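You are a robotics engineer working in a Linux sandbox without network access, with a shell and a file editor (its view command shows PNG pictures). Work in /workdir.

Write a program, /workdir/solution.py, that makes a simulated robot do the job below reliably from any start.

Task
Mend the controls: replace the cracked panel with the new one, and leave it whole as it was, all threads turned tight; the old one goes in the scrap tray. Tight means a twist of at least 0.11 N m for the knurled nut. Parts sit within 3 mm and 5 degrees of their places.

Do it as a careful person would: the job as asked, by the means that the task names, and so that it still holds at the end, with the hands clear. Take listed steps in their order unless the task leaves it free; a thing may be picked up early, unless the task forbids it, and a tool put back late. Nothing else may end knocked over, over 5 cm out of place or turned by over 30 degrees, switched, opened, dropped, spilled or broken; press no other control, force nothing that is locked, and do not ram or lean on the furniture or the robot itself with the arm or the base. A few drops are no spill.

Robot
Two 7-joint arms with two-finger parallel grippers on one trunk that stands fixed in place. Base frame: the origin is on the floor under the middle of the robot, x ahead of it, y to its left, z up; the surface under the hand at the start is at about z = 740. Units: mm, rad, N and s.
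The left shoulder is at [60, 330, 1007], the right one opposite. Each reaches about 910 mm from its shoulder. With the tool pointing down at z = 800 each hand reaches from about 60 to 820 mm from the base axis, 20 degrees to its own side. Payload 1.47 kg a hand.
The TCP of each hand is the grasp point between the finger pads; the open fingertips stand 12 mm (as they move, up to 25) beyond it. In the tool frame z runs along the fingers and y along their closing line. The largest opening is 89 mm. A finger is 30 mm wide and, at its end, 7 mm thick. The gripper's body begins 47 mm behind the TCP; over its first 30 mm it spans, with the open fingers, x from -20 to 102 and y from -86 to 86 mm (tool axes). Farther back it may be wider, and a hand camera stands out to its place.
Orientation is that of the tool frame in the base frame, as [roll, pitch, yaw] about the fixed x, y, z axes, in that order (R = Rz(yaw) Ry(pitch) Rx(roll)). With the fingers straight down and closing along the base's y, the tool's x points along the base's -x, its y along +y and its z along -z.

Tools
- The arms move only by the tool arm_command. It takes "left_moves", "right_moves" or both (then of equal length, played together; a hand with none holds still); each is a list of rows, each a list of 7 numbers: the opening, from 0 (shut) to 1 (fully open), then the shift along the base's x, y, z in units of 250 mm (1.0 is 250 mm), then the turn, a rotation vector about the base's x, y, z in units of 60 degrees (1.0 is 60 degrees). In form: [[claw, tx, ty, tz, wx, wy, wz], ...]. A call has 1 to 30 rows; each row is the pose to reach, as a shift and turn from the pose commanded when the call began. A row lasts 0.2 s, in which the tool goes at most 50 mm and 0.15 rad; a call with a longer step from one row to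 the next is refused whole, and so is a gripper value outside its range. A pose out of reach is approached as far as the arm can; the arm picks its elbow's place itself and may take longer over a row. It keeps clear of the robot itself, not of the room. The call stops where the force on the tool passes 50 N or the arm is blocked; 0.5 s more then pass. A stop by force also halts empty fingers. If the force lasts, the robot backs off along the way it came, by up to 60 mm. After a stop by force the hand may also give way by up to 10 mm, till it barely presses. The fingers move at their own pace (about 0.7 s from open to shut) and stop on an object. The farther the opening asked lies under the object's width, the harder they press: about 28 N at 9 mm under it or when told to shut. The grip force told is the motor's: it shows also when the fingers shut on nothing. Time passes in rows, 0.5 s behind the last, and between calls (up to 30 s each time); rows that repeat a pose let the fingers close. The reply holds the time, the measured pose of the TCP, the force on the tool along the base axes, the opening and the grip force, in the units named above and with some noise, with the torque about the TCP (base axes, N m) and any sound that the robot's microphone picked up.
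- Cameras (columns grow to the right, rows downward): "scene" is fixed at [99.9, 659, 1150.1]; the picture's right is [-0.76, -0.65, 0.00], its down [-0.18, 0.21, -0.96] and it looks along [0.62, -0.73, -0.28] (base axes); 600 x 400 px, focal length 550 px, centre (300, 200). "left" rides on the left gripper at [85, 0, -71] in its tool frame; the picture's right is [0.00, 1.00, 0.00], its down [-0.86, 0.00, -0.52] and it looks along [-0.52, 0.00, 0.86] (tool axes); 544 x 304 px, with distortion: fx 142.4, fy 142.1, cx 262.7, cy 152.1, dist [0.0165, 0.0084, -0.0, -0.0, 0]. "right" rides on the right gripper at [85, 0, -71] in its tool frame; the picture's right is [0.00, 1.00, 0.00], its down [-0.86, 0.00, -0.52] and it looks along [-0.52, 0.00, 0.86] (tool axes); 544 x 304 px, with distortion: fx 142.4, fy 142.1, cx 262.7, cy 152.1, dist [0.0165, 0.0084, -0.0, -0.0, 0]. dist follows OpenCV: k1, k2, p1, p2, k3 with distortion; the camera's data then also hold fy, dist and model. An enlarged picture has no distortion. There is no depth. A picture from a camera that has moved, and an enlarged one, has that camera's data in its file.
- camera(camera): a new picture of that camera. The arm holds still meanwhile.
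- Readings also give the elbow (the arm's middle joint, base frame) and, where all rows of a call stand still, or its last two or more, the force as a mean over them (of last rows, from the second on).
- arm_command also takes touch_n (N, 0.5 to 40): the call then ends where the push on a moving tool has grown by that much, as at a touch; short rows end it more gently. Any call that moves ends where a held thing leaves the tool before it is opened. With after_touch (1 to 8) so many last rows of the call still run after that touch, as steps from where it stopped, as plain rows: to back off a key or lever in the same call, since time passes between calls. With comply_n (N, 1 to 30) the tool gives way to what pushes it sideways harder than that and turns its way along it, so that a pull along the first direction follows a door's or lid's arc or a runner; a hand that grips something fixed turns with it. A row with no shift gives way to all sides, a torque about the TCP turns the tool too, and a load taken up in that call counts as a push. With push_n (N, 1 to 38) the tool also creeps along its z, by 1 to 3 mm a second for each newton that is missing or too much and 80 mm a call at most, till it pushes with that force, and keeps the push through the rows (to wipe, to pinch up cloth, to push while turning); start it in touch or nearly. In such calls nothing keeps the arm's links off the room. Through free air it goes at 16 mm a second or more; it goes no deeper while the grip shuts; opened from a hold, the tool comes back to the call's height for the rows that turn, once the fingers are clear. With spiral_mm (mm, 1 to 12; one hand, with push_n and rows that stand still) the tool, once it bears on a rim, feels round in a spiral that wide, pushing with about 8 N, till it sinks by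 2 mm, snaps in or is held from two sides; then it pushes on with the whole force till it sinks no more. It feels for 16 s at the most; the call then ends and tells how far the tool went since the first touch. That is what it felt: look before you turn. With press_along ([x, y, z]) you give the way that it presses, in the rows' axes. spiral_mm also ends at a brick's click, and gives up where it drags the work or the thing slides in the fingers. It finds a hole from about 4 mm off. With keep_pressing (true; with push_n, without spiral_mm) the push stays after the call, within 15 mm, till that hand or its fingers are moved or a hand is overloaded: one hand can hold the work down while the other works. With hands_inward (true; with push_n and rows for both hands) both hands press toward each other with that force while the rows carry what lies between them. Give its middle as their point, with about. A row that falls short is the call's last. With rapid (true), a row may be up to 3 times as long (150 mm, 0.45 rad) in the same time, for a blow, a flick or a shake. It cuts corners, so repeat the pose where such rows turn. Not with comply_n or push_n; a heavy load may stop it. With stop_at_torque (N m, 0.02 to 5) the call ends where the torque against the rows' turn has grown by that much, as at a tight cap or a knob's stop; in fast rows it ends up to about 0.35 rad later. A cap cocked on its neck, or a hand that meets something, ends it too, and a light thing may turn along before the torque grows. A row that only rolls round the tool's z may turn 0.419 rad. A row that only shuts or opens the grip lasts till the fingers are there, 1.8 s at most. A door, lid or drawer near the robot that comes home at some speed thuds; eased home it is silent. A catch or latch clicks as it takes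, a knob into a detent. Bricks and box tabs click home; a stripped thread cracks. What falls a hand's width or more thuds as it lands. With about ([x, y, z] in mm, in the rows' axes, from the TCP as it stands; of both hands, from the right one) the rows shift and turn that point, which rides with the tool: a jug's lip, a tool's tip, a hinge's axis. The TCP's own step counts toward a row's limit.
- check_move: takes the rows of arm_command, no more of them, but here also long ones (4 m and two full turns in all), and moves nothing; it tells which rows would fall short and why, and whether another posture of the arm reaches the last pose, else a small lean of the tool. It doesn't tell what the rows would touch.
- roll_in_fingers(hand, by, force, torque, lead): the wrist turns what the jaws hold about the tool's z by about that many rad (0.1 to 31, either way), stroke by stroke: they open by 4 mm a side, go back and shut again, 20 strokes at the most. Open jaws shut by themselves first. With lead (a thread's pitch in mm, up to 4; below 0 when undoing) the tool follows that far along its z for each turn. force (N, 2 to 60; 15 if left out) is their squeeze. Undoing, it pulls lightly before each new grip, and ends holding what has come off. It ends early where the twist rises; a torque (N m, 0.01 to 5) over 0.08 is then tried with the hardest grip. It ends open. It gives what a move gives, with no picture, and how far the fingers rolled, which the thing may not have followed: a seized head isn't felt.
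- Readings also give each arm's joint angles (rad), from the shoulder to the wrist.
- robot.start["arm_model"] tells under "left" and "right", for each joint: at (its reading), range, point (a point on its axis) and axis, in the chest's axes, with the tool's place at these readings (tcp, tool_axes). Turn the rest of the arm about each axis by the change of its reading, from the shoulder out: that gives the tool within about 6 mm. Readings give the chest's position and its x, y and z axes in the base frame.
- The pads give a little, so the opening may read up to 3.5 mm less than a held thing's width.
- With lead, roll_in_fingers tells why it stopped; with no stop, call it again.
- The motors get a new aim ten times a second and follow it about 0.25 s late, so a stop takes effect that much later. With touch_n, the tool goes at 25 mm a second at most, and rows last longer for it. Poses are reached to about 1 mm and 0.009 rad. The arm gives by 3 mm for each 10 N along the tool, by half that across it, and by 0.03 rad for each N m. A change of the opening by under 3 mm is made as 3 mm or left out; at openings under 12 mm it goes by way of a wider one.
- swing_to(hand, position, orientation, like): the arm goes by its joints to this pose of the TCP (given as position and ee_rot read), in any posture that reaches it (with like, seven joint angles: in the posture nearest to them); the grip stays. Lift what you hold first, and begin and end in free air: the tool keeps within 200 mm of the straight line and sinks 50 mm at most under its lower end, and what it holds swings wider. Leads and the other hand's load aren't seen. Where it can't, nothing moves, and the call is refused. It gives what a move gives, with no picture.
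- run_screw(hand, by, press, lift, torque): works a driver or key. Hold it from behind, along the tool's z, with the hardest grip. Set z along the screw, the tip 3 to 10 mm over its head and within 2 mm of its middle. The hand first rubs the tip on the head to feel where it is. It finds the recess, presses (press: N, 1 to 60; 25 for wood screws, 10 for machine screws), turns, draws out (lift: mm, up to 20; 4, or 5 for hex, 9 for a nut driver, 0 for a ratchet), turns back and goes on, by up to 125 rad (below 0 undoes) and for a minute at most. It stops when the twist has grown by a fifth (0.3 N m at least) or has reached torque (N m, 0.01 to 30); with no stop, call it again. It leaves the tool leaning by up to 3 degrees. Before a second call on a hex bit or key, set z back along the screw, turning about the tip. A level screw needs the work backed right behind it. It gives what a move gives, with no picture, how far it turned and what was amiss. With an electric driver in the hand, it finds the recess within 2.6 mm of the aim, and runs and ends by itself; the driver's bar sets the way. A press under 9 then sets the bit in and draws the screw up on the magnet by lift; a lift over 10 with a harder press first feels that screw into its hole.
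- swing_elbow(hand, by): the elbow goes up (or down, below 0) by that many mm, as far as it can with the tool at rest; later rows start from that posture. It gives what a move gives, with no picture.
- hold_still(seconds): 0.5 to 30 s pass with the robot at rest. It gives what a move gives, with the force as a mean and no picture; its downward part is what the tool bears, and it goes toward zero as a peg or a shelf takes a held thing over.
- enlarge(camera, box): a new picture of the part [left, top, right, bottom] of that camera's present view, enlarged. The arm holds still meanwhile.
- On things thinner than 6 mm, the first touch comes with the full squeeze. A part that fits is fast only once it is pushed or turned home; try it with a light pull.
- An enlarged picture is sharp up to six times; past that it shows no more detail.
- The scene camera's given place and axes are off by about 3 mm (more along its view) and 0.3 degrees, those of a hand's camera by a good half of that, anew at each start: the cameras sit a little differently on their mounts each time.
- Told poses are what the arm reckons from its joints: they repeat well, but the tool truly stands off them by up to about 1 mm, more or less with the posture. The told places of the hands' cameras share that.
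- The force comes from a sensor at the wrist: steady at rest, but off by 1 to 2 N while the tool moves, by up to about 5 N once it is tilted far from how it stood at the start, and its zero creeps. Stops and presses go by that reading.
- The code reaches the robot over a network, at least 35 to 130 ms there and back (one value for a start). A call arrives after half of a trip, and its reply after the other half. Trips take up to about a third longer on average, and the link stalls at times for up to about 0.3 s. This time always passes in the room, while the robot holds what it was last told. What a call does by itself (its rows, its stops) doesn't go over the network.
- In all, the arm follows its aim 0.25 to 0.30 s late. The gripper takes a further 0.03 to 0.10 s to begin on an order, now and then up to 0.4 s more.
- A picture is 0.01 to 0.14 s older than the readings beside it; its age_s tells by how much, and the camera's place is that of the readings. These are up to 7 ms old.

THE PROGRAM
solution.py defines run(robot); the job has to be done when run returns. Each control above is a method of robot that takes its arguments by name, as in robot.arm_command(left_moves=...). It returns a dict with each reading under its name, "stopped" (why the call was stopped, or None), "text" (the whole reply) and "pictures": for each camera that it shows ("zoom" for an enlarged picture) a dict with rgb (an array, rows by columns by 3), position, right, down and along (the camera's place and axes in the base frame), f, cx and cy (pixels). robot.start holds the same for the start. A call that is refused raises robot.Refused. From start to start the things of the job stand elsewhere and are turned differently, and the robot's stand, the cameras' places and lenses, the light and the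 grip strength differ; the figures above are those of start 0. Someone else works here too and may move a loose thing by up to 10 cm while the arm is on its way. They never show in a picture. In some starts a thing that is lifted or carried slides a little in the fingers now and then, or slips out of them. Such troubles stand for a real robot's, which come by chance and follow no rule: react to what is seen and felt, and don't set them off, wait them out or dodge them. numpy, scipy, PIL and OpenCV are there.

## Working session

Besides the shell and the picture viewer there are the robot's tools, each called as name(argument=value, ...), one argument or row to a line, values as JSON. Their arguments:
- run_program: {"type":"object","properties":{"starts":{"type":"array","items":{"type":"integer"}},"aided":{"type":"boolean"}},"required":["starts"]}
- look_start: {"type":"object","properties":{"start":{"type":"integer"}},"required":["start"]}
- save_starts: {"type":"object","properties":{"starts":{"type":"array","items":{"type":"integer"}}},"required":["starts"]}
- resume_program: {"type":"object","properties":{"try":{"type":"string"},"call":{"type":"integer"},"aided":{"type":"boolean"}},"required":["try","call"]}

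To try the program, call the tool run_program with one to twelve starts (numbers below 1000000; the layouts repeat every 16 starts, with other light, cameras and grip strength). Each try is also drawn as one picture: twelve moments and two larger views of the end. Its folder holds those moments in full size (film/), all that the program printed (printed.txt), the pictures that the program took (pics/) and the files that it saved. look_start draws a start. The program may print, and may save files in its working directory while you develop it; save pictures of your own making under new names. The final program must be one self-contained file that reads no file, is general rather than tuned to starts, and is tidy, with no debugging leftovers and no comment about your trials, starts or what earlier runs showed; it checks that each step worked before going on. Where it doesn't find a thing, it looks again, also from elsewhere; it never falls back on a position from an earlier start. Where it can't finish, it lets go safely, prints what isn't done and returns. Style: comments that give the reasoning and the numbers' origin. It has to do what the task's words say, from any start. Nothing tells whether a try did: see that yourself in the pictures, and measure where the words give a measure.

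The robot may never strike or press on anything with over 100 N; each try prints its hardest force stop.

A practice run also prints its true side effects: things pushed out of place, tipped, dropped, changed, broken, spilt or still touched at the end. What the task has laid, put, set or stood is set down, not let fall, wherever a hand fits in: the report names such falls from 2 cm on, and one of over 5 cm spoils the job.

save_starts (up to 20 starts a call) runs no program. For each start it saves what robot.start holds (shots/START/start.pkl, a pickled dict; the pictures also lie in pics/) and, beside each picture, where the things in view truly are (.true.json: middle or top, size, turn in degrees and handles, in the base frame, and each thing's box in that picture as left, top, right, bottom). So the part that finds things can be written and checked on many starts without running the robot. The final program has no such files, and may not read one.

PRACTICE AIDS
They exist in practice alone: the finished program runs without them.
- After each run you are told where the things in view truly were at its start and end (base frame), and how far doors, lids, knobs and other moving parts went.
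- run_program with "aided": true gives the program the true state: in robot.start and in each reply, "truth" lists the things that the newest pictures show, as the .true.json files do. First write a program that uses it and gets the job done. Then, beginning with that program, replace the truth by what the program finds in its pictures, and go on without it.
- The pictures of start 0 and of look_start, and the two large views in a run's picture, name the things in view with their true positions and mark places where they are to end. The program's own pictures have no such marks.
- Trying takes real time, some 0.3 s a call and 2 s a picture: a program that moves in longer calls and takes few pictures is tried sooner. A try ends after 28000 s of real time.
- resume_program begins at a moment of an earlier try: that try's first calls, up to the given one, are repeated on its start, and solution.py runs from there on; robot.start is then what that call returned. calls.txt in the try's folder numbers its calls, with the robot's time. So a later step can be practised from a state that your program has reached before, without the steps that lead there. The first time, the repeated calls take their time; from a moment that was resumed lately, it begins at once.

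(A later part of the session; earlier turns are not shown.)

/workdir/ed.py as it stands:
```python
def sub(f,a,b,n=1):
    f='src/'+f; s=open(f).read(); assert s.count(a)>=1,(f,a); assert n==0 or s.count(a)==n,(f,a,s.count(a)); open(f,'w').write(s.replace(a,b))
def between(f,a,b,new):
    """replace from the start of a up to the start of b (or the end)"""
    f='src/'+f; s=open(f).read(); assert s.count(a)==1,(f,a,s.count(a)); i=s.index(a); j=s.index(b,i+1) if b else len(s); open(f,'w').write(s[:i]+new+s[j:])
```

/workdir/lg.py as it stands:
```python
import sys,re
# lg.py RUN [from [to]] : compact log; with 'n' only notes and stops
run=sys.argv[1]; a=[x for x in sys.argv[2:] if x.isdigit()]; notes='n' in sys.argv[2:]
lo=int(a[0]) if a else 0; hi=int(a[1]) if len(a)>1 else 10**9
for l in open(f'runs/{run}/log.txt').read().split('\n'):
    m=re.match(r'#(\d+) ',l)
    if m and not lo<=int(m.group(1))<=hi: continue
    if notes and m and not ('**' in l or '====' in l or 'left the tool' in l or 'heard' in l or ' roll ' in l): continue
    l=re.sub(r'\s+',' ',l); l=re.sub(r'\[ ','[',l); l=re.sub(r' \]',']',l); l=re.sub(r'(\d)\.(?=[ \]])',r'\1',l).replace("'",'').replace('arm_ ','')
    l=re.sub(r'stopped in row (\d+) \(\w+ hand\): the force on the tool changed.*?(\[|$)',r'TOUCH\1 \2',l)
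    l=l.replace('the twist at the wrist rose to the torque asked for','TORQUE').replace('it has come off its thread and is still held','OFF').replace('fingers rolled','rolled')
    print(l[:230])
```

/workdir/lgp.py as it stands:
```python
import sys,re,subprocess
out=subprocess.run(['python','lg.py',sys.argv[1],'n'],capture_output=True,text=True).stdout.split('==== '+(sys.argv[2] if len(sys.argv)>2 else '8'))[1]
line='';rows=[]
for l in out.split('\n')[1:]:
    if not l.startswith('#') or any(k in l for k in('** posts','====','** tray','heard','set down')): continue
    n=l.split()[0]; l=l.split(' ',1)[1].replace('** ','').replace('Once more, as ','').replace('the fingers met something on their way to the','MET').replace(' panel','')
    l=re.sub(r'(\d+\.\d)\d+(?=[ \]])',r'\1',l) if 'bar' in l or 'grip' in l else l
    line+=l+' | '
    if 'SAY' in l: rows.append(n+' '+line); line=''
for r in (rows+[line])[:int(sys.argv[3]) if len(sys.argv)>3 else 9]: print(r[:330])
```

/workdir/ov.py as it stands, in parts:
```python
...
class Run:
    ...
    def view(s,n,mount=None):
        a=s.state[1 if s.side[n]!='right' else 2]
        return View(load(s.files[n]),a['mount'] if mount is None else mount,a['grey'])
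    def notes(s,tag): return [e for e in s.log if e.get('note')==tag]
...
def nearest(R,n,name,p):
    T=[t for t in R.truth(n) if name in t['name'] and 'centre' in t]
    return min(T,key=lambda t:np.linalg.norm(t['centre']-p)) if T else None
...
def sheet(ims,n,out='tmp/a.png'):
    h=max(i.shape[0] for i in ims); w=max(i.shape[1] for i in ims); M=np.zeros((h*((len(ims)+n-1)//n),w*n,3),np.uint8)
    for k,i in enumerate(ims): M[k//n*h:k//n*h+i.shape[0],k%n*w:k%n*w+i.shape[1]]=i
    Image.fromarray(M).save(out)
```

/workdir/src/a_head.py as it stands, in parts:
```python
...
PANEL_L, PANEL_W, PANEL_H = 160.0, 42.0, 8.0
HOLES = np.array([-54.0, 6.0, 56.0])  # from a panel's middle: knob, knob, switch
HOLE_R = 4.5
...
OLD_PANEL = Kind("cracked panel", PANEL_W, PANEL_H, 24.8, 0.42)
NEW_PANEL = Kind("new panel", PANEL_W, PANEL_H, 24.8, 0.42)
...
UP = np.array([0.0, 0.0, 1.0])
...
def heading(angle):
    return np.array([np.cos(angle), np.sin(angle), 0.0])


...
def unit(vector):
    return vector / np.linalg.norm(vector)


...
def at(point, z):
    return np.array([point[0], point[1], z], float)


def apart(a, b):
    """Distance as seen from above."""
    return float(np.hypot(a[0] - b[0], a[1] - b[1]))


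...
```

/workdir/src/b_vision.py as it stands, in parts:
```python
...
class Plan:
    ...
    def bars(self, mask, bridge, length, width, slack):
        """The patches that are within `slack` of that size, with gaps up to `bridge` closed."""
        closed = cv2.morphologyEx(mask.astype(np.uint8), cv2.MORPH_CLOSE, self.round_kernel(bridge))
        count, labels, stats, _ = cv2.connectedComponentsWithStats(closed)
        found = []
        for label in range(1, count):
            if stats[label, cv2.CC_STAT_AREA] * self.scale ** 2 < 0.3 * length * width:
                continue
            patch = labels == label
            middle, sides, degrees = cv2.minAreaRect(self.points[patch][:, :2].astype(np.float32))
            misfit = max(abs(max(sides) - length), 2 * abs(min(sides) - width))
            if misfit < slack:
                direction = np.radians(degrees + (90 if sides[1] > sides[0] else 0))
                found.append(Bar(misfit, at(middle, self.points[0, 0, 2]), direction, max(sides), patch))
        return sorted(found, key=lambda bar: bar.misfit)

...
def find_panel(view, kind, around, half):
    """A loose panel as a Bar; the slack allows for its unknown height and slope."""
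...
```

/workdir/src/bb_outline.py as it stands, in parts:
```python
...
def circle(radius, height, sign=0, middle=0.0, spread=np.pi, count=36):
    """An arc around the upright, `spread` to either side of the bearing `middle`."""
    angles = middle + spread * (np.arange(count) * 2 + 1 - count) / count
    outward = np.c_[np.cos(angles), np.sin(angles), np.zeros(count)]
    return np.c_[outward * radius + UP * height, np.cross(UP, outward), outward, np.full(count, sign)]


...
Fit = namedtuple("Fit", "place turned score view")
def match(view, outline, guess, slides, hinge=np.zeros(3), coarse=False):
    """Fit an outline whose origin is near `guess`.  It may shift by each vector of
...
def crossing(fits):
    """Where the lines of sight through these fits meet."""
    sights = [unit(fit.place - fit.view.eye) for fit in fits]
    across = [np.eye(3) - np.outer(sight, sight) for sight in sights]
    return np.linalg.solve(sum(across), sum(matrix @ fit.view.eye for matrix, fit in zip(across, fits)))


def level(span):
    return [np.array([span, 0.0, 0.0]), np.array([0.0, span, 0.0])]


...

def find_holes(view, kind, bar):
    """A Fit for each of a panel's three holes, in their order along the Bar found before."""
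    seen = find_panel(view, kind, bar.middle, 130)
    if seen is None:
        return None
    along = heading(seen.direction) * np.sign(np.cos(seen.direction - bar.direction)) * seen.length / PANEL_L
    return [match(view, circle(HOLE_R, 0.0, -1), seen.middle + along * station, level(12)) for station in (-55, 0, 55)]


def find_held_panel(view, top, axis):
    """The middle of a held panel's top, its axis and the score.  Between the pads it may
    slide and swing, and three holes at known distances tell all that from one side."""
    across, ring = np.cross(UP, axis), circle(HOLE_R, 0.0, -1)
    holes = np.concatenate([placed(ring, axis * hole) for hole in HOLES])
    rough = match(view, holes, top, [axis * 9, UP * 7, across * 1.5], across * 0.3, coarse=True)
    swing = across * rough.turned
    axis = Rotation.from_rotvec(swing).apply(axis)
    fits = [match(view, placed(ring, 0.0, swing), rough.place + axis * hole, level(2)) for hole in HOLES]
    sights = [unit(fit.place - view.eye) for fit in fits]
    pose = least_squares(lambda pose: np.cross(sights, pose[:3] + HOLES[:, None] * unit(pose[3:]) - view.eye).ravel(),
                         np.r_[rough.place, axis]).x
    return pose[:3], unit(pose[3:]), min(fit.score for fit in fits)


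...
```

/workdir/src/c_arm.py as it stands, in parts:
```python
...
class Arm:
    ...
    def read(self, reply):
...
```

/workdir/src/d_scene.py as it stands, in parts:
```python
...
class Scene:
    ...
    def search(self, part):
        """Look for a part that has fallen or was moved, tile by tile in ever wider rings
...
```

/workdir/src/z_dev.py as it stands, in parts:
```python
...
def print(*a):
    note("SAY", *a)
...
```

```bash
cd /workdir && for s in 14 15 7; do echo "== $s"; python lgp.py 024_start$s 7 10; done
```

```text
== 14
#174 grip [0 0.0 -1] right [0.0 20.0 120.0 120.0] | DROPPED cracked [578.82 -102.59 836.33] | SAY injected drop. | 
#240 bar cracked [[577.0 -102.0 767.9] 25.9 10.2] | holes [578.33 -101.19 770.12] [0.89 0.45 -0.03] [0.62 0.31 0.27] off[0.3 -1.2 0.1] tilt5 yaw-153 | grip [40 0.0 -1] right [10.0 inf 130.0 130.0] | bar cracked [[599.9 -182.7 767.9] 0.0 10.0] | holes [604.87 -185.23 751.73] [1 -0 0] [0.37 0.09 0.13] off[-0.1 -0.2 -0.3] tilt0 yaw
#264 bar new [[554.0 -42.1 767.9] 150.2 3.9] | holes [556.24 -39.18 753.3] [-0.84 0.53 -0.08] [0.16 0.1 0.02] off[-0.8 -1.2 -0.7] tilt5 yaw-32 | grip [-40 0.0 1] left [10.0 130.0 130.0] | DROPPED new [539.44 38.56 839.84] | SAY injected drop. | 
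#277 bar new [[505.3 70.3 767.9] 95.8 5.5] | holes [502.72 66.45 786.31] [-0.1 1 0] [0.44 0.37 0.12] off[0.7 -0.6 -1.7] tilt0 yaw-84 | grip [-40 0.1 -1] left [95.0 215.0 215.0] | SAY MET new. | 
#294 bar new [[508.2 67.6 767.9] 96.1 6.7] | holes [502.44 66.39 786.84] [-0.1 1 -0] [0.05 0.06 0.49] off[0.4 -0.6 -1.2] tilt0 yaw-84 | grip [-40 0.0 -1] left [90.0 210.0 210.0] | drawn [-45 -45 0] [-0.3 -0.4 0.1]  | SAY the new first had to be slid into the open. | 
#309 bar new [[460.5 40.8 767.9] 113.2 10.0] | holes [464.38 38.94 747.29] [-0.4 0.92 -0] [0.04 0.06 0.13] off[0.4 -1.1 -0.7] tilt0 yaw-66 | grip [-40 0.0 1] left [107.0 227.0 227.0] | SAY MET new. | 
#324 bar new [[458.0 39.7 767.9] 113.2 11.1] | holes [464.28 39.01 747.47] [-0.4 0.92 -0] [0.11 0.16 0.09] off[0.3 -1 -0.5] tilt0 yaw-66 | grip [-40 0.0 1] left [107.0 227.0 227.0] | drawn [-15 -45 0] [-0.5 0.3 6]  | SAY the new first had to be slid into the open. | 
bar new [[442.5 -4.9 767.9] 110.0 9.2] | holes [446.44 -8.19 747.38] [-0.35 0.94 0] [0.19 0.1 0.21] off[0.4 -0.2 -0.6] tilt0 yaw-69 | grip [0 0.0 1] left [0.0 120.0 120.0] | holes in hand [-0.14 -0.38 -0.36] -0.008 0.708 | on new -0.237 stopped in row 29 (l | top new [-0.32 0.07 0.02] [-0.3 -0.5 0.7] | stands nut [-0.75 -0.63] 0
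== 15
#196 grip [0 0.0 -1] right [0.0 20.0 120.0 120.0] | DROPPED cracked [542.91 -19.47 836.85] | SAY injected drop. | 
#229 bar cracked [[558.3 -20.5 767.7] 70.1 20.6] | holes [547.77 -25.33 795.26] [0.19 0.97 0.11] [5.04 15.22 4.4] off[-1.2 -3.3 -5.7] tilt43 yaw-109 | bar cracked [[566.5 -30.9 767.7] 70.0 42.4] | holes [551.29 -21.36 792.9] [0.31 0.95 0] [1.05 9.36 24.47] off[2.3 0.6 -8.1] tilt43 yaw-109 | bar cracked [[568.8 -8.3 767.7] 70.1 2
#259 bar cracked [[558.7 -19.9 767.7] 70.0 19.7] | holes [547.57 -22.32 798.94] [0.27 0.96 0.07] [3.92 5.87 2.68] off[-1.4 -0.3 -2.1] tilt43 yaw-109 | bar cracked [[566.7 -28.8 767.7] 68.6 42.8] | holes [549.78 -21.28 793.86] [0.31 0.95 0.01] [1.46 8.98 26.12] off[0.8 0.7 -7.1] tilt43 yaw-109 | bar cracked [[568.4 -8.9 767.7] 69
#289 bar cracked [[558.7 -20.7 767.7] 70.4 21.1] | holes [548.38 -24.98 796.6] [0.23 0.96 0.13] [8.74 14.24 4.48] off[-0.6 -3 -4.4] tilt43 yaw-109 | bar cracked [[567.2 -28.6 767.7] 68.6 42.7] | holes [549.93 -22.02 794.35] [0.37 0.92 -0.08] [1.62 11.8 26.98] off[0.9 -0 -6.6] tilt43 yaw-109 | bar cracked [[568.5 -8.9 767.7] 70.2
#319 bar cracked [[558.1 -21.5 767.7] 70.4 20.1] | holes [543.47 -18.4 801.35] [0.32 0.95 -0.01] [1.35 4.52 3.12] off[-5.5 3.6 0.4] tilt43 yaw-109 | bar cracked [[569.3 -29.9 767.7] 71.1 33.5] | holes [549.72 -20.35 793.61] [0.26 0.96 0.03] [1.68 9.13 26.56] off[0.7 1.6 -7.4] tilt43 yaw-109 | bar cracked [[568.6 -8.6 767.7] 70.2
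#349 bar cracked [[558.1 -20.8 767.7] 70.2 20.1] | holes [547.08 -24.44 796.28] [0.2 0.97 0.11] [5.21 12.31 4.3] off[-1.9 -2.4 -4.7] tilt43 yaw-109 | bar cracked [[568.9 -30.4 767.7] 71.5 34.6] | holes [550 -22.13 794.36] [0.34 0.94 -0.05] [1.77 13.64 26.19] off[1 -0.1 -6.6] tilt43 yaw-109 | bar cracked [[568.6 -8.6 767.7] 69.9 
#379 bar cracked [[558.3 -21.2 767.7] 70.5 20.2] | holes [549.51 -25.41 795.02] [0.27 0.96 0.07] [9.05 13.33 5.52] off[0.5 -3.4 -6] tilt43 yaw-109 | bar cracked [[566.2 -29.5 767.7] 67.8 41.8] | holes [549.52 -19.04 793.87] [0.28 0.96 0.02] [4.02 7.29 29.12] off[0.5 3 -7.1] tilt43 yaw-109 | bar cracked [[568.8 -8.3 767.7] 69.6 2
#409 bar cracked [[558.1 -21.1 767.7] 70.0 20.4] | holes [547.31 -24.38 795.89] [0.21 0.97 0.1] [5.82 13.01 4.54] off[-1.7 -2.4 -5.1] tilt43 yaw-109 | bar cracked [[566.5 -29.9 767.7] 68.6 42.0] | holes [552.66 -21.31 793.39] [0.38 0.92 -0.01] [2.86 10.82 26.64] off[3.7 0.7 -7.6] tilt43 yaw-109 | bar cracked [[568.6 -8.6 767.7] 
#439 bar cracked [[558.3 -20.5 767.7] 70.1 20.5] | holes [548.01 -23.62 798.58] [0.17 0.98 0.07] [5.61 10.04 0.96] off[-1 -1.6 -2.4] tilt43 yaw-109 | bar cracked [[568.5 -30.6 767.7] 71.5 35.9] | holes [551.81 -22.01 793.4] [0.34 0.94 0.03] [3.44 10.1 25.52] off[2.8 -0 -7.6] tilt43 yaw-109 | bar cracked [[568.2 -8.5 767.7] 69.8 
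#469 bar cracked [[558.1 -20.7 767.7] 70.2 20.4] | holes [548.51 -24.79 796.22] [0.22 0.97 0.14] [6.3 13.89 2.31] off[-0.5 -2.8 -4.8] tilt43 yaw-109 | bar cracked [[567.0 -30.3 767.7] 69.5 43.9] | holes [549.43 -20.17 791.98] [0.29 0.96 -0.04] [3.31 9.43 24.78] off[0.4 1.8 -9] tilt43 yaw-109 | bar cracked [[568.9 -8.7 767.7] 69.
== 7
#195 grip [0 0.0 -1] right [0.0 20.0 120.0 120.0] | 955.6 r 17 [0 0 34] {comply_n: 2} p=[577.5 93.6 839.3] yaw=-81.7 t=[-1 -3] f=[-0.3 0.2 1.1] gap=0.0 stopped in row 17 (right hand): the held thing left the tool; the commanded pose is now the measured one  | SAY the cracked slipped out of the fingers. | 
#226 bar cracked [[583.1 94.6 767.8] 98.1 8.0] | grip [0 0.0 -1] right [0.0 20.0 120.0 120.0] | 1018.2 r 5 [16.39 -69.92 -0.01] p=[593.9 23.3 856.7] yaw=-105.9 t=[4 2] f=[-0.8 -0.1 0.6] gap=13.9 stopped in row 5 (right hand): the held thing left the tool; the commanded pose is now the measured one  | SAY the cracked slipped out 
#227 1019.0 r 6 [0 0 83.18] p=[593.9 23.3 863.3] yaw=-105.9 t=[4 2] f=[-0.5 -0.2 0.7] gap=0.0 stopped in row 1 (right hand): the held thing left the tool; the commanded pose is now the measured one  | SAY the right hand met something on its way. | 
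#260 bar cracked [[605.9 21.9 767.8] 68.6 21.6] | holes [584.82 28.35 807.63] [0.39 0.92 0.05] [6.26 5.48 3.01] off[-13.2 6.3 6.6] tilt44 yaw-111 | bar cracked [[615.0 12.9 767.8] 68.2 42.4] | holes [599.9 22.46 797.53] [-0.37 -0.93 0.05] [3.47 6.49 8.85] off[1.9 0.5 -3.5] tilt44 yaw-111 | bar cracked [[616.6 34.8 767.8] 68.2 29
#304 bar cracked [[605.8 21.6 767.8] 69.2 19.7] | holes [583.67 26.16 804.16] [0.33 0.93 0.13] [2.94 1.97 2.06] off[-14.3 4.2 3.2] tilt44 yaw-111 | grip [-15 0.0 -1] right [4.0 24.0 124.0 124.0] | bar cracked None | bar cracked [[648.5 -187.4 767.8] 0.0 44.0] | bar cracked None | bar cracked None | SAY the cracked is not to be s
#322 bar cracked None | bar cracked [[648.5 -188.4 767.8] 180.0 40.0] | bar cracked None | bar cracked None | SAY the cracked is not to be seen. | 
#340 bar cracked None | bar cracked [[648.5 -188.4 767.8] 180.0 40.0] | bar cracked None | bar cracked None | SAY the cracked is not to be seen. | 
#358 bar cracked None | bar cracked [[648.5 -188.4 767.8] 180.0 40.0] | bar cracked None | bar cracked None | SAY the cracked is not to be seen. | 
#376 bar cracked None | bar cracked [[648.5 -187.4 767.8] 180.0 44.0] | bar cracked None | bar cracked None | SAY the cracked is not to be seen. | 
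#394 bar cracked None | bar cracked [[648.5 -187.4 767.8] 0.0 44.0] | bar cracked None | bar cracked None | SAY the cracked is not to be seen. | 
```

```bash
cd /workdir && ls runs/024_start7 runs/024_start7/film; python lg.py 024_start7 180 310 | cut -c1-260 | grep -v "enlarge\|camera" | awk 'NR<=22 || /#22[0-9]/ || /#2[89][0-9]/ || /#30[0-9]/' | head -70
```

```text
runs/024_start7:
calls.txt
film
film.png
log.pkl
log.txt
pics
printed.txt
solution.py

runs/024_start7/film:
00_0s.png
01_28s.png
02_55s.png
03_94s.png
04_119s.png
05_150s.png
06_276s.png
07_429s.png
08_634s.png
09_931s.png
10_1148s.png
11_1337s.png
#180 922.6 l 6 [26.87 -19.77 17.08] p=[599 -54.2 999.6] yaw=2.0 t=[344 15] f=[-0.5 0.5 0.2] gap=88.7 
#182 924.8 l 7 [21.78 -110.52 -59.72] p=[620.7 -165 939.6] yaw=-4.3 t=[346 -26] f=[-0.6 0.5 0.5] gap=88.7 
#183 ** tray [643.77 -185.57 743.88] 0.000 3.00 off[0.8 -0.6 -8.1] tilt0 yaw-90
#184 930.6 l 25 [-37.11 224.07 -63.23] p=[583.4 58.9 876.2] yaw=158.6 t=[58 -6] f=[-0.5 0.4 0.4] gap=88.7 
#185 932.6 l 7 [-6.56 40.91 -11.32] p=[576.5 99.8 865.7] yaw=-171.7 t=[2 2] f=[-0.8 0.7 0.2] gap=88.7 
#186 ** posts [0.11 -0.29] 0.004 0.581
#186 ** grip [0 0.000 -1] right [0.000 20.00 120.00 120.00]
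#187 934.6 l 5 [0 0 74.18] p=[577 99.8 940] yaw=-171.7 t=[2 2] f=[-0.4 0.7 0.4] gap=88.7 
#188 938.4 l 16 [-277 380.2 110] p=[299.2 480 1049.7] yaw=123.7 t=[-4 5] f=[-0.6 0.6 0.3] gap=88.7 
#189 943.0 r 20 [277.71 573.88 -192.72] p=[577.8 93.5 856.5] yaw=-81.7 t=[1 3] f=[-0.6 -0.1 1] gap=88.7 
#190 944.7 r 3 [0 0 0] p=[577.8 93.4 856.6] yaw=-81.7 t=[3 3] f=[-0.9 0.1 0.8] gap=52.7 
#191 947.1 r 9 [-0 -0 -43.92] {touch_n: 5.0} p=[578.1 93 812.7] yaw=-81.7 t=[1 3] f=[-0.5 0.4 1.5] gap=52.7 
#192 948.6 r 4 [-0 -0 -7.02] {touch_n: 4.0} p=[578.2 93.5 806.2] yaw=-81.7 t=[3 3] f=[-0.5 0.4 1.1] gap=52.7 
#193 950.0 r 4 [-0.22 0.05 -0.84] p=[577.6 93.5 804.9] yaw=-81.7 t=[-1 -3] f=[-0.5 0.7 0.8] gap=52.7 
#194 951.4 r 3 [0 0 0] {comply_n: 2} p=[577.6 93.6 805.1] yaw=-81.7 t=[-1 -3] f=[-0.4 0.5 1] gap=42.2 
#195 955.6 r 17 [0 0 34] {comply_n: 2} p=[577.5 93.6 839.3] yaw=-81.7 t=[-1 -3] f=[-0.3 0.2 1.1] gap=0.0 stopped in row 17 (right hand): the held thing left the tool; the commanded pose is now the measured one 
#195 ** SAY Once more, as the cracked panel slipped out of the fingers.
#196 957.1 r 3 [0 0 0] p=[577.5 93.6 839.3] yaw=-81.7 t=[-1 -3] f=[-0.5 0.1 1.3] gap=11.9 
#197 958.5 r 4 [0 0 17.58] p=[577.2 94 857] yaw=-81.7 t=[-1 -3] f=[-0.5 0.5 1] gap=11.9 
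#198 960.4 r 6 [0 0 82.88] p=[577.2 94.2 940] yaw=-81.7 t=[1 2] f=[-0.5 0.1 1] gap=11.9 
#199 965.0 r 20 [-277.2 -574.2 110] p=[300.1 -480.1 1050.2] yaw=-123.8 t=[0 -3] f=[-0.5 0.4 0.8] gap=11.9 
#200 966.5 swin l {by: 300} p=[300.3 480.1 1049.2] yaw=123.7 t=[-4 5] f=[-0.5 0.1 0.3] gap=88.7 [left hand out of reach, approached as far as the arm can: row 1]
#220 1006.3 r 4 [-0.13 0.36 0.21] p=[577.7 94.2 804.2] yaw=-81.3 t=[-6 -4] f=[-0.4 0.4 1] gap=53.7 
#221 1007.7 r 4 [0.03 -0.41 0.26] p=[578 93 804.8] yaw=-81.4 t=[0 -4] f=[-0.6 0 1.1] gap=53.7 
#222 1009.2 r 4 [-0.13 0.25 -0.07] p=[577.2 93.7 804.8] yaw=-81.4 t=[0 -4] f=[-0.5 0 1] gap=53.7 
#223 1010.6 r 3 [0 0 0] {comply_n: 2} p=[577.4 93.6 804.9] yaw=-81.4 t=[0 -4] f=[-0.8 0.2 0.9] gap=42.2 
#224 1014.6 r 17 [0 0 34] {comply_n: 2} p=[577.3 93.4 838.7] yaw=-81.4 t=[0 -4] f=[-0.5 0.1 0.2] gap=42.2 
#225 1016.3 r 5 [0 0 18.18] p=[577.7 94.1 856.9] yaw=-81.4 t=[3 3] f=[-1 0.3 0] gap=42.2 
#226 1018.2 r 5 [16.39 -69.92 -0.01] p=[593.9 23.3 856.7] yaw=-105.9 t=[4 2] f=[-0.8 -0.1 0.6] gap=13.9 stopped in row 5 (right hand): the held thing left the tool; the commanded pose is now the measured one 
#226 ** SAY Once more, as the cracked panel slipped out of the fingers.
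#227 1019.0 r 6 [0 0 83.18] p=[593.9 23.3 863.3] yaw=-105.9 t=[4 2] f=[-0.5 -0.2 0.7] gap=0.0 stopped in row 1 (right hand): the held thing left the tool; the commanded pose is now the measured one 
#227 ** SAY Once more, as the right hand met something on its way.
#228 1020.6 r 5 [0 0 76.58] p=[593.8 23.2 939.9] yaw=-105.9 t=[4 2] f=[-0.7 0 0.6] gap=0.0 
#229 1024.9 r 18 [-293.8 -503.2 110.1] p=[299.7 -479.8 1049.9] yaw=-123.5 t=[-1 1] f=[-0.7 0 1] gap=0.0 
#280 1096.0 r 4 [-0.23 -0.09 -0.74] p=[578.5 11.5 821.3] yaw=-109.6 t=[-0 -2] f=[-0.9 0 1.1] gap=53.0 
#281 1097.5 r 4 [0.1 0.35 -0.19] p=[578.8 12.4 821.2] yaw=-109.6 t=[-0 -2] f=[-1 0 0.9] gap=53.0 
#282 1099.1 r 3 [0 0 0] {comply_n: 2} p=[581.2 11.7 824.4] yaw=-110.0 t=[3 4] f=[1.1 0.4 3.5] gap=8.2 
#283 1103.1 r 17 [0 0 34] {comply_n: 2} p=[581.9 11.1 856.5] yaw=-110.0 t=[-20 9] f=[-0.4 -0.4 0.8] gap=8.2 
#284 1107.2 r 17 [46.37 -196.67 0.38] p=[628.6 -185.8 857.2] yaw=-179.9 t=[2 6] f=[-0.5 -0.3 0.2] gap=8.2 
#285 1111.0 r 16 [-0 -0 -76.52] {touch_n: 6.0} p=[629.1 -185.9 788.2] yaw=-179.9 t=[2 6] f=[-0.7 -0.3 1.7] gap=8.2 TOUCH16 
#286 1112.7 r 28 [-0 -0 -27.52] {touch_n: 5.0} p=[629.5 -185.6 788.2] yaw=-179.8 t=[2 6] f=[-0.3 -0.3 1.1] gap=8.2 TOUCH6 
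#286 ** set down cracked panel 19.52
#287 1114.2 r 3 [0 0 0] p=[628.8 -184.9 788.3] yaw=-179.8 t=[2 6] f=[-0.8 -0.3 1.1] gap=20.4 
#288 1115.8 r 5 [0 0 68.58] p=[628.2 -185.6 856.9] yaw=-179.9 t=[-5 -4] f=[-0.4 -0.2 0.8] gap=20.4 
#289 1117.7 r 6 [0 0 82.98] p=[628.8 -185.7 939.4] yaw=180.0 t=[-1 6] f=[-0.5 0 1] gap=20.4 
#290 1121.3 r 15 [-328.8 -294.3 110.6] p=[299.8 -480.2 1049.7] yaw=-123.6 t=[6 -1] f=[-0.6 -0.1 0.9] gap=20.4 
#291 1126.1 l 21 [300.28 -638.34 -49.82] p=[600.3 -158.7 999.6] yaw=-4.9 t=[338 -30] f=[-0.6 0.7 0.1] gap=88.7 
#292 ** bar cracked panel None
#293 1128.1 l 6 [-60.76 83.22 0.28] p=[539.3 -75.8 999.5] yaw=-2.9 t=[0 2] f=[-0.7 0.5 0.4] gap=88.7 
#294 ** bar cracked panel [[648.54 -187.48 767.88] 0.000 44.00]
#295 1130.4 l 8 [128.46 17.18 -109.62] p=[667.8 -58.5 890.4] yaw=4.6 t=[343 26] f=[-0.5 0.6 0.4] gap=88.7 
#297 1132.6 l 7 [-84.09 -124.36 -0.52] p=[583.7 -182.9 890.2] yaw=-7.0 t=[343 -41] f=[-0.5 0.6 0.5] gap=88.7 
#299 1134.3 l 5 [-15.18 -46.1 -0.32] p=[568.3 -228.2 889.8] yaw=-10.5 t=[339 -62] f=[-0.5 0.8 0.5] gap=88.7 
#301 1136.5 l 7 [-65.26 -19.67 110.08] p=[502.7 -248.5 999.4] yaw=-15.3 t=[330 -90] f=[-0.8 0.6 0.3] gap=88.7 
#302 ** bar cracked panel None
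#303 1138.5 l 6 [-43.16 63.02 0.48] p=[459.7 -186 1000.8] yaw=-15.2 t=[1 -2] f=[-0.5 0.7 0.5] gap=88.7 
#304 ** bar cracked panel None
#304 ** SAY Once more, as the cracked panel is not to be seen.
#305 1140.6 l 7 [146.11 33.55 -0.92] p=[605.9 -152.1 999.6] yaw=-4.2 t=[341 -25] f=[-0.6 0.7 0.4] gap=88.7 
#307 1142.3 l 5 [14.89 -13.6 -59.72] p=[620.4 -165.8 939.4] yaw=-4.2 t=[341 -25] f=[-0.7 0.8 0.6] gap=88.7 
#308 ** tray [643.77 -185.57 743.88] 180.00 3.00 off[0.8 -0.6 -8.1] tilt0 yaw-90
#309 1144.1 l 5 [-20.52 7.16 60.48] p=[600.2 -158.2 1000.1] yaw=-4.6 t=[345 -27] f=[-0.7 0.5 0.3] gap=88.7 
```

```bash
cd /workdir && cat > tmp/v1.py <<'E'
from ov import *
ims=[]
for name,lo,hi in (('024_start7',236,250),('024_start15',205,218),('024_start8',290,300)):
    R=Run(name)
    ns=[n for n in R.files if lo<=n<=hi+8 and 'zoom' in R.files[n]][:3]
    print(name,ns,[R.files[n] for n in ns])
    ims+=[R.view(n).picture['rgb'] for n in ns]
ims=[cv2.resize(i,(544,304)) for i in ims]
sheet(ims,3)
E
PYTHONPATH=. python tmp/v1.py
```

```text
Traceback (most recent call last):
  File "/workdir/tmp/v1.py", line 1, in <module>
    from ov import *
  File "/workdir/ov.py", line 3, in <module>
    exec(''.join(open(f).read() for f in ['src/a_head.py','src/b_vision.py','src/bb_outline.py']))
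    ~~~~^^^^^^^^^^^^^^^^^^^^^^^^^^^^^^^^^^^^^^^^^^^^^^^^^^^^^^^^^^^^^^^^^^^^^^^^^^^^^^^^^^^^^^^^^^
  File "<string>", line 19, in <module>
ModuleNotFoundError: No module named 'cv2'
```

```bash
cd /workdir && echo $PYTHONPATH; cp tmp/v1.py v1.py; python v1.py
```

```text
024_start7 [238, 240, 242] ['runs/024_start7/pics/280_zoom.png', 'runs/024_start7/pics/282_zoom.png', 'runs/024_start7/pics/284_zoom.png']
024_start15 [207, 209, 211] ['runs/024_start15/pics/248_zoom.png', 'runs/024_start15/pics/250_zoom.png', 'runs/024_start15/pics/252_zoom.png']
024_start8 [291, 293, 295] ['runs/024_start8/pics/333_zoom.png', 'runs/024_start8/pics/335_zoom.png', 'runs/024_start8/pics/337_zoom.png']
```

View /workdir/tmp/a.png

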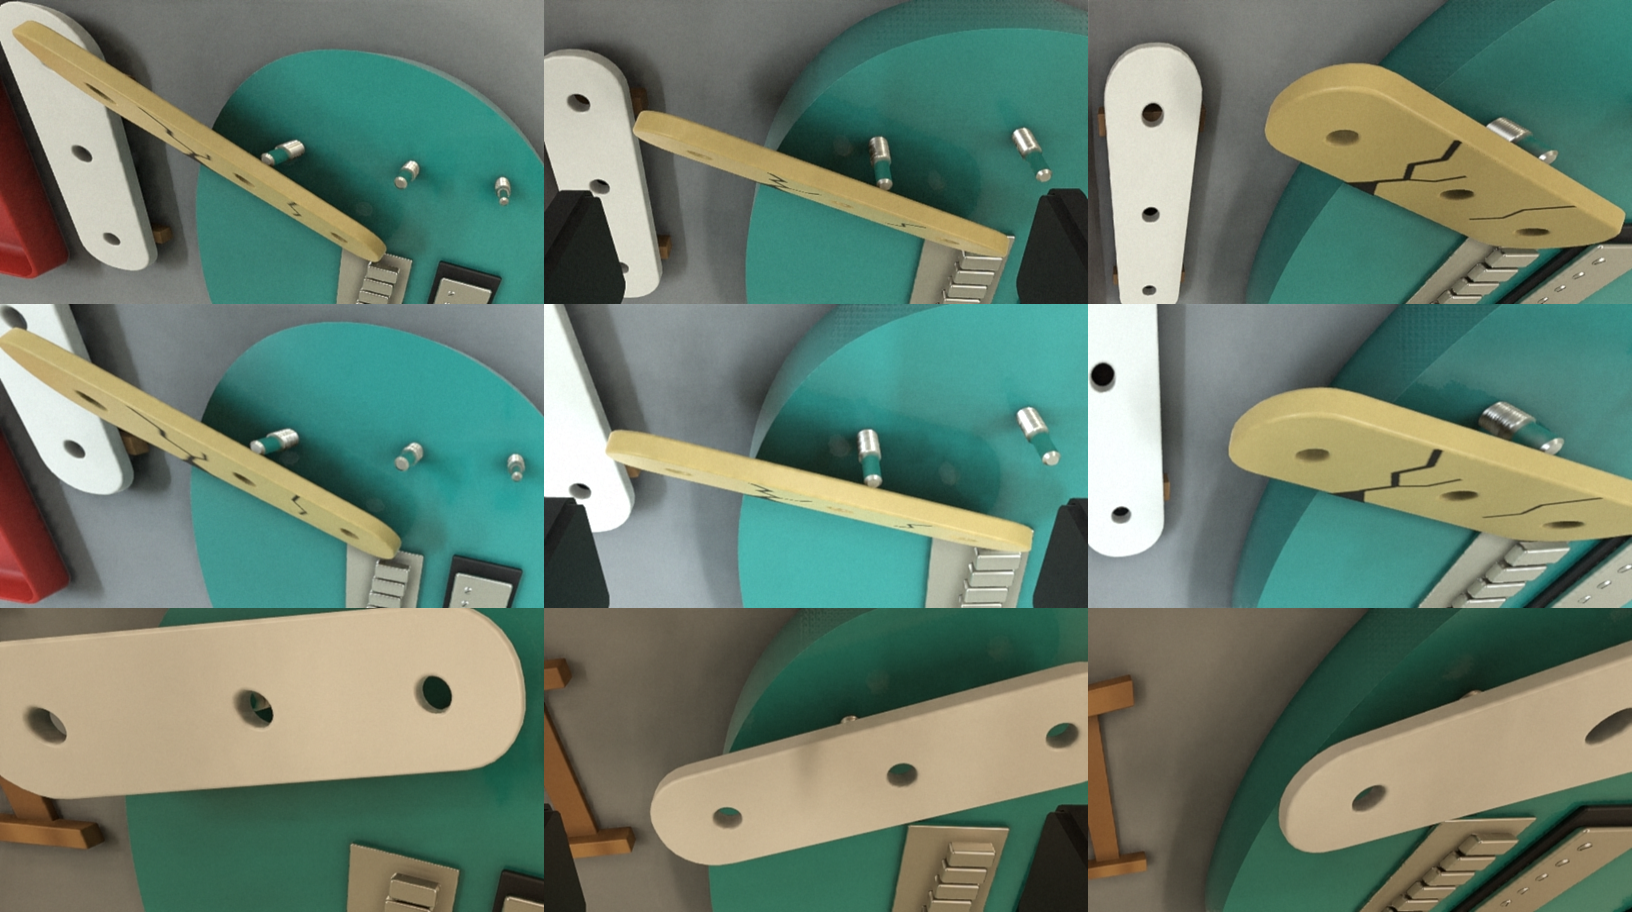

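```bash
cd /workdir && python lg.py 024_start2 540 584 | cut -c1-230 | grep -v "enlarge\|camera" | head -60; cat > v1.py <<'E'
from ov import *
ims=[]
R=Run('024_start2')
ns=[n for n in R.files if 562<=n<=580]
print(ns)
ims=[cv2.resize(R.view(n).picture['rgb'],(544,304)) for n in ns]
sheet(ims,3)
E
python v1.py
```

```text
#540 1641.8 l 10 [40.51 92.72 -5.82] p=[525.9 56.9 865.3] yaw=-172.4 t=[-2 -1] f=[0.5 0.1 -0.3] gap=88.8 
#541 ** posts [0.04 0.17] -0.002 0.572
#542 1647.9 l 25 [14.32 -149.27 118.6] p=[540.2 -92.1 983.5] yaw=17.8 t=[2 -1] f=[0.4 0.5 -0.5] gap=88.8 
#543 1649.7 l 6 [1.97 -20.63 16.58] p=[542.5 -112.7 1000.1] yaw=-5.5 t=[0 2] f=[0.5 0.5 -0.3] gap=88.8 
#544 ** bar new panel [[539.45 -112.82 768.08] 175.91 5.25]
#545 1652.0 l 8 [19.32 128.24 -110.02] p=[562.1 15.4 890.3] yaw=5.3 t=[-7 -1] f=[0.4 0.4 -0.1] gap=88.8 
#547 1654.1 l 7 [-87.35 -122.01 -0.22] p=[474.4 -106.9 890.3] yaw=-9.3 t=[4 -2] f=[0.4 0.2 -0.1] gap=88.8 
#549 1656.2 l 7 [62.59 -136.18 -0.22] p=[536.8 -242.7 889.5] yaw=-12.8 t=[335 -76] f=[0.5 0 0] gap=88.8 
#550 ** holes [542.56 -112.88 757.13] [-1 0.07 0] [0.2 0.1 0.04] off[0.6 0.1 -0.9] tilt0 yaw-4
#550 ** grip [0 0.000 1] left [0.000 120.00 120.00]
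#551 1662.1 l 25 [5.07 114.25 -28.53] p=[542.1 -129 861] yaw=153.0 t=[45 -9] f=[0.3 0 -0.2] gap=88.8 
#552 1663.9 l 6 [0.46 16.12 -3.92] p=[542.9 -112.9 857.6] yaw=175.7 t=[-0 -2] f=[0.4 0.2 -0.3] gap=88.8 
#553 1665.5 l 3 [0 0 0] p=[542.8 -113 857.6] yaw=175.7 t=[-0 -2] f=[0.4 0.2 -0.3] gap=52.8 
#554 1669.3 l 16 [-0 -0 -75.66] {touch_n: 5.0} p=[542.5 -112.4 781.5] yaw=175.7 t=[-2 -1] f=[0.4 0.3 -0.1] gap=52.8 
#555 1670.7 l 4 [-0 -0 -6.56] {touch_n: 4.0} p=[542.6 -112.8 775.2] yaw=175.7 t=[-0 -2] f=[0.1 0.4 -0.2] gap=52.8 
#556 1672.2 l 4 [-0.02 -0.04 -0.69] p=[542.6 -112.7 774.4] yaw=175.7 t=[-0 -2] f=[0.2 0.1 -0.3] gap=52.8 
#557 1673.6 l 3 [0 0 0] {comply_n: 2} p=[542.6 -112.7 774.5] yaw=175.7 t=[-2 -1] f=[0.3 0.2 -0.2] gap=42.0 
#558 1677.6 l 17 [0 0 34] {comply_n: 2} p=[542.9 -112.5 808.7] yaw=175.7 t=[-0 -2] f=[0.4 0.2 -0.8] gap=42.0 
#559 1679.6 l 7 [0 0 48.38] p=[542.5 -112.1 856.5] yaw=175.7 t=[-2 -1] f=[0.3 0.5 -0.6] gap=42.0 
#560 1682.6 l 11 [-15.17 163.34 0.58] p=[527.1 50.6 857.3] yaw=97.3 t=[2 -4] f=[0.4 0 -0.9] gap=42.0 
#561 1683.6 l 2 [0 0 0] p=[527.3 50.8 857.7] yaw=97.9 t=[-108 194] f=[1.2 0 -0.3] gap=42.0 
#562 1685.0 l 3 [0 0 0] p=[527.1 50.9 857.6] yaw=97.9 t=[-108 194] f=[1.1 0.1 0.2] gap=60.0 
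#563 1687.5 hold r {seconds: 2} p=[300.3 -479.9 1050] yaw=-123.8 t=[0 -0] f=[-0.3 -0.4 -0.1] gap=54.0 
#563 ** DROPPED new panel [525.06 54.84 837.42]
#563 ** SAY Once more, as injected drop.
#564 1689.2 l 3 [0 0 0] p=[527.1 50.9 857.6] yaw=97.9 t=[-108 194] f=[1.2 0.1 0.3] gap=88.8 
#565 1692.8 l 15 [-2.04 3.94 142.48] p=[525.2 54.8 999.7] yaw=6.4 t=[-0 0] f=[0.6 0.3 -0.1] gap=88.8 
#566 ** bar new panel [[527.65 57.27 768.08] 97.35 19.35]
#567 1698.6 l 25 [1.25 2.19 -123.4] p=[526.6 56.9 876.8] yaw=172.1 t=[-2 -3] f=[0.3 0.2 -0.3] gap=88.8 
#568 1700.2 l 5 [-0.03 0.29 -11.72] p=[526.7 57.1 864.4] yaw=-172.6 t=[3 2] f=[0.6 0.2 0.1] gap=88.8 
#569 ** posts [-0.14 -0.17] 0.002 0.491
#569 ** grip [0 0.000 1] left [0.000 120.00 120.00]
#570 1704.0 l 15 [0.49 -6.03 -7.32] p=[527.1 51.3 857.6] yaw=97.5 t=[4 0] f=[0.6 0.2 -0.1] gap=88.8 
#571 1705.5 l 3 [0 0 0] p=[527.1 51.3 857.6] yaw=97.5 t=[4 0] f=[0.6 0.3 -0.1] gap=52.8 
#572 1707.9 l 9 [-0 -0 -44.72] {touch_n: 5.0} p=[527.4 51 812.7] yaw=97.5 t=[4 0] f=[0.4 0 0.1] gap=52.8 
#573 1709.3 l 4 [-0 -0 -6.82] {touch_n: 4.0} p=[527.4 51.2 806.4] yaw=97.5 t=[4 0] f=[0.5 0.1 -0.4] gap=52.8 
#574 1710.7 l 4 [-0.11 -0.07 -0.84] p=[527.2 51.2 805.1] yaw=97.5 t=[4 0] f=[0.6 0.3 -0.4] gap=52.8 
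#575 1716.7 l 3 [0 0 0] {comply_n: 2} p=[524.3 49.8 805.4] yaw=97.2 t=[6 1] f=[-0.1 0.2 -0.1] gap=15.2 
#576 1720.7 l 17 [0 0 34] {comply_n: 2} p=[525.2 50 839.7] yaw=96.7 t=[10 3] f=[0.5 0 -0.8] gap=8.0 
#577 1722.3 l 5 [0 0 17.38] p=[524.5 50 857.4] yaw=96.7 t=[-0 -2] f=[0.5 -0.1 -0.8] gap=8.0 
#578 1723.8 l 4 [2.69 1.07 -0.32] p=[527.3 51.3 857.3] yaw=97.6 t=[-0 -2] f=[0.2 0.2 -0.6] gap=8.0 
#579 ** holes in hand [0.36 -3.08 0.81] 3.61 0.025
#579 ** SAY Once more, as the new panel has shifted in the fingers.
#580 1725.6 l 1 [-8.54 11.56 -0.01] p=[519 62.9 856.8] yaw=97.6 t=[-0 -2] f=[0.5 0.1 -1] gap=8.0 
#581 1726.6 l 2 [0 0 0] p=[518.7 62.5 857.3] yaw=98.2 t=[204 -60] f=[0.4 0.1 -0.9] gap=8.0 
#582 1728.2 l 3 [0 0 0] p=[518.9 62.7 857.5] yaw=98.2 t=[202 -60] f=[0.4 0 -0.1] gap=60.4 
#583 1730.8 hold r {seconds: 2} p=[300.3 -479.9 1050] yaw=-123.8 t=[0 -0] f=[0 -0.1 -0.1] gap=54.0 
#583 ** DROPPED new panel [522.93 61.25 836.97]
#583 ** SAY Once more, as injected drop.
#584 1732.4 l 3 [0 0 0] p=[518.9 62.7 857.5] yaw=98.2 t=[202 -60] f=[0.5 0 -0.2] gap=88.4 
[566, 569, 579]
```

View /workdir/tmp/a.png

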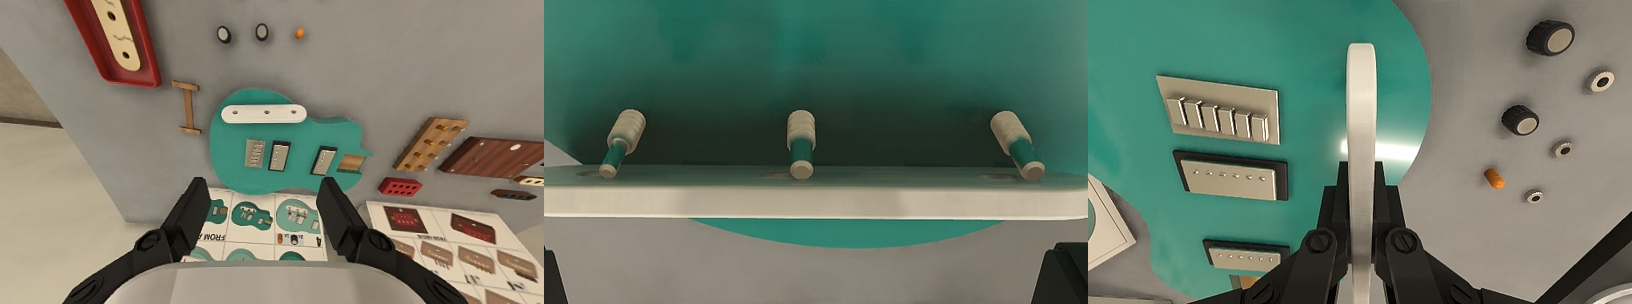

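```bash
cd /workdir && cp -r src old/src_ctx5 && cat ed.py && python - <<'E'
from ed import *
sub('src/b_vision.py','''< 0.3 * length * width:''','''< 0.15 * length * width:''')
sub('src/b_vision.py','''misfit = max(abs(max(sides) - length), 2 * abs(min(sides) - width))''','''misfit = max(abs(max(sides) - length), 2 * (min(sides) - width), width - min(sides))''')
between('src/bb_outline.py','def find_holes','def find_held_panel','''def find_marks(view, kind, middle, direction):
    """Fits for a loose panel's two ends and then for its three holes, each in that direction."""
    bar = find_panel(view, kind, middle, 130)
    if bar is None:
        return None
    along = heading(bar.direction) * np.sign(np.cos(bar.direction - direction)) * bar.length / PANEL_L
    ends = [Fit(bar.middle + along * station, 0.0, -bar.misfit, view) for station in (-PANEL_L / 2, PANEL_L / 2)]
    return ends + [match(view, circle(HOLE_R, 0.0, -1), bar.middle + along * station, level(12))
                   for station in (-55, 0, 55)]


''')
E
cat > t_pan.py <<'E'
from ov import *
import sys
from multiprocessing import Pool
KP={'cracked panel':OLD_PANEL,'new panel':NEW_PANEL}
def work(name):
    out=[]; seen=set()
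    try: R=Run(name)
    except Exception as e: return []
    for e in R.notes('bar'):
        if e['a'][1] is None: continue
        kind=KP[e['a'][0]]; n=e['n']
        ns=[c['n'] for c in R.calls if c['n']>n][:3]
        if len(ns)<3 or not all('zoom' in R.files.get(k,'') for k in ns): continue
        T=nearest(R,n,kind.name,np.zeros(3))
        if T is None: continue
        c=np.array(T['centre']); key=(tuple(c.round(-1)),tuple(np.round(e['a'][1][0],-1)))
        if key in seen: continue
        seen.add(key)
        view=R.view(n); bar=find_panel(view,kind,at(e['a'][1][0],768),130)
        if bar is None: continue
        sight=bar.middle-view.eye
        z=np.clip(view.eye[2]+sight[2]*PANEL_L/bar.length,748,815); mid=view.eye+sight*(z-view.eye[2])/sight[2]
        rows=[r for r in (find_marks(R.view(k),kind,mid,bar.direction) for k in ns) if r]
        s=f"{name[1:3]}.{name[9:]} #{n} {kind.name[:3]} z{c[2]:.0f} t{T['tilt']:.0f} rough{(mid-c).round()} rows{len(rows)}"
        if len(rows)>=2:
            best=[sorted(f,key=lambda f:-f.score)[:2] for f in zip(*rows)]
            m=np.array([crossing(b) for b in best]); holes=m[2:]
            if apart(holes[0],holes[1])<apart(holes[1],holes[2]): holes=holes[::-1]
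            ax=unit(holes[2]-holes[0]); tops=holes-HOLES[:,None]*ax
            s+=f" ends{(m[:2].mean(0)-c).round()} L{np.linalg.norm(m[0]-m[1]):.0f} a{np.degrees(np.arccos(abs(unit(m[0]-m[1])@ax))):.0f} | holes{(tops.mean(0)-UP*4-c).round()} ptp{np.ptp(tops,axis=0).max():.1f} sc{min(b[1].score for b in best[2:]):.2f}"
        out.append(s)
    return out
names=sorted(os.path.basename(p) for p in glob.glob('runs/02[234]_*')) if (os:=__import__('os')) else 0
with Pool(8) as p: res=[l for r in p.map(work,names) for l in r]
open('tmp/pan.txt','w').write('\n'.join(res)); print(len(res))
E
time python t_pan.py
```

```text
def sub(f,a,b,n=1):
    f='src/'+f; s=open(f).read(); assert s.count(a)>=1,(f,a); assert n==0 or s.count(a)==n,(f,a,s.count(a)); open(f,'w').write(s.replace(a,b))
def between(f,a,b,new):
    """replace from the start of a up to the start of b (or the end)"""
    f='src/'+f; s=open(f).read(); assert s.count(a)==1,(f,a,s.count(a)); i=s.index(a); j=s.index(b,i+1) if b else len(s); open(f,'w').write(s[:i]+new+s[j:])Traceback (most recent call last):
  File "<stdin>", line 2, in <module>
  File "/workdir/ed.py", line 2, in sub
    f='src/'+f; s=open(f).read(); assert s.count(a)>=1,(f,a); assert n==0 or s.count(a)==n,(f,a,s.count(a)); open(f,'w').write(s.replace(a,b))
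                  ~~~~^^^
FileNotFoundError: [Errno 2] No such file or directory: 'src/src/b_vision.py'
multiprocessing.pool.RemoteTraceback: 
"""
Traceback (most recent call last):
  File "/workdir/t_pan.py", line 23, in work
    rows=[r for r in (find_marks(R.view(k),kind,mid,bar.direction) for k in ns) if r]
                     ^^^^^^^^^^^^^^^^^^^^^^^^^^^^^^^^^^^^^^^^^^^^^^^^^^^^^^^^^^
  File "/workdir/t_pan.py", line 23, in <genexpr>
    rows=[r for r in (find_marks(R.view(k),kind,mid,bar.direction) for k in ns) if r]
                      ^^^^^^^^^^
NameError: name 'find_marks' is not defined
"""

The above exception was the direct cause of the following exception:

Traceback (most recent call last):
  File "/workdir/t_pan.py", line 34, in <module>
    with Pool(8) as p: res=[l for r in p.map(work,names) for l in r]
                                       ~~~~~^^^^^^^^^^^^
NameError: name 'find_marks' is not defined

real	0m1.021s
user	0m1.482s
sys	0m0.380s
```

```bash
cd /workdir && python - <<'E'
from ed import *
sub('b_vision.py','''< 0.3 * length * width:''','''< 0.15 * length * width:''')
sub('b_vision.py','''misfit = max(abs(max(sides) - length), 2 * abs(min(sides) - width))''','''misfit = max(abs(max(sides) - length), 2 * (min(sides) - width), width - min(sides))''')
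between('bb_outline.py','def find_holes','def find_held_panel','''def find_marks(view, kind, middle, direction):
    """Fits for a loose panel's two ends and then for its three holes, each in that direction."""
    bar = find_panel(view, kind, middle, 130)
    if bar is None:
        return None
    along = heading(bar.direction) * np.sign(np.cos(bar.direction - direction)) * bar.length / PANEL_L
    ends = [Fit(bar.middle + along * station, 0.0, -bar.misfit, view) for station in (-PANEL_L / 2, PANEL_L / 2)]
    return ends + [match(view, circle(HOLE_R, 0.0, -1), bar.middle + along * station, level(12))
                   for station in (-55, 0, 55)]


''')
E
time python t_pan.py; python - <<'E'
import re,numpy as np
L=open('/workdir/tmp/pan.txt').read().split('\n')
good=[];n=0
for l in L:
    m=re.search(r'holes\[(.*?)\] ptp(\S+) sc(\S+)',l)
    if m:
        e=np.array(m[1].split(),float)
        if np.abs(e).max()<=3 and float(m[2])<3.5:
            good.append((float(m[2]),float(m[3]),*np.array(re.search(r'ends\[(.*?)\]',l)[1].split(),float),*np.array(re.search(r'rough\[(.*?)\]',l)[1].split(),float),float(re.search(r' L(\d+)',l)[1]))); continue
    print(re.sub(r'\.(?=[ \]])','',re.sub(' +',' ',l)))
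g=np.array(good); print(len(g)); np.set_printoptions(precision=2,suppress=True); print(np.percentile(g,[0,2,10,50,90,98,100],axis=0))
E
```

```text
Shell command timed out.
Tool interaction exceeded 880.0 seconds.
```

```bash

```

```text
(no output)
```

```bash
cd /workdir && pkill -f t_pan.py; nproc; free -g | head -2; grep -c find_marks src/bb_outline.py; ls -la tmp/pan.txt
```

```text
2
               total        used        free      shared  buff/cache   available
Mem:               3           0           3           0           0           3
1
ls: cannot access 'tmp/pan.txt': No such file or directory
```

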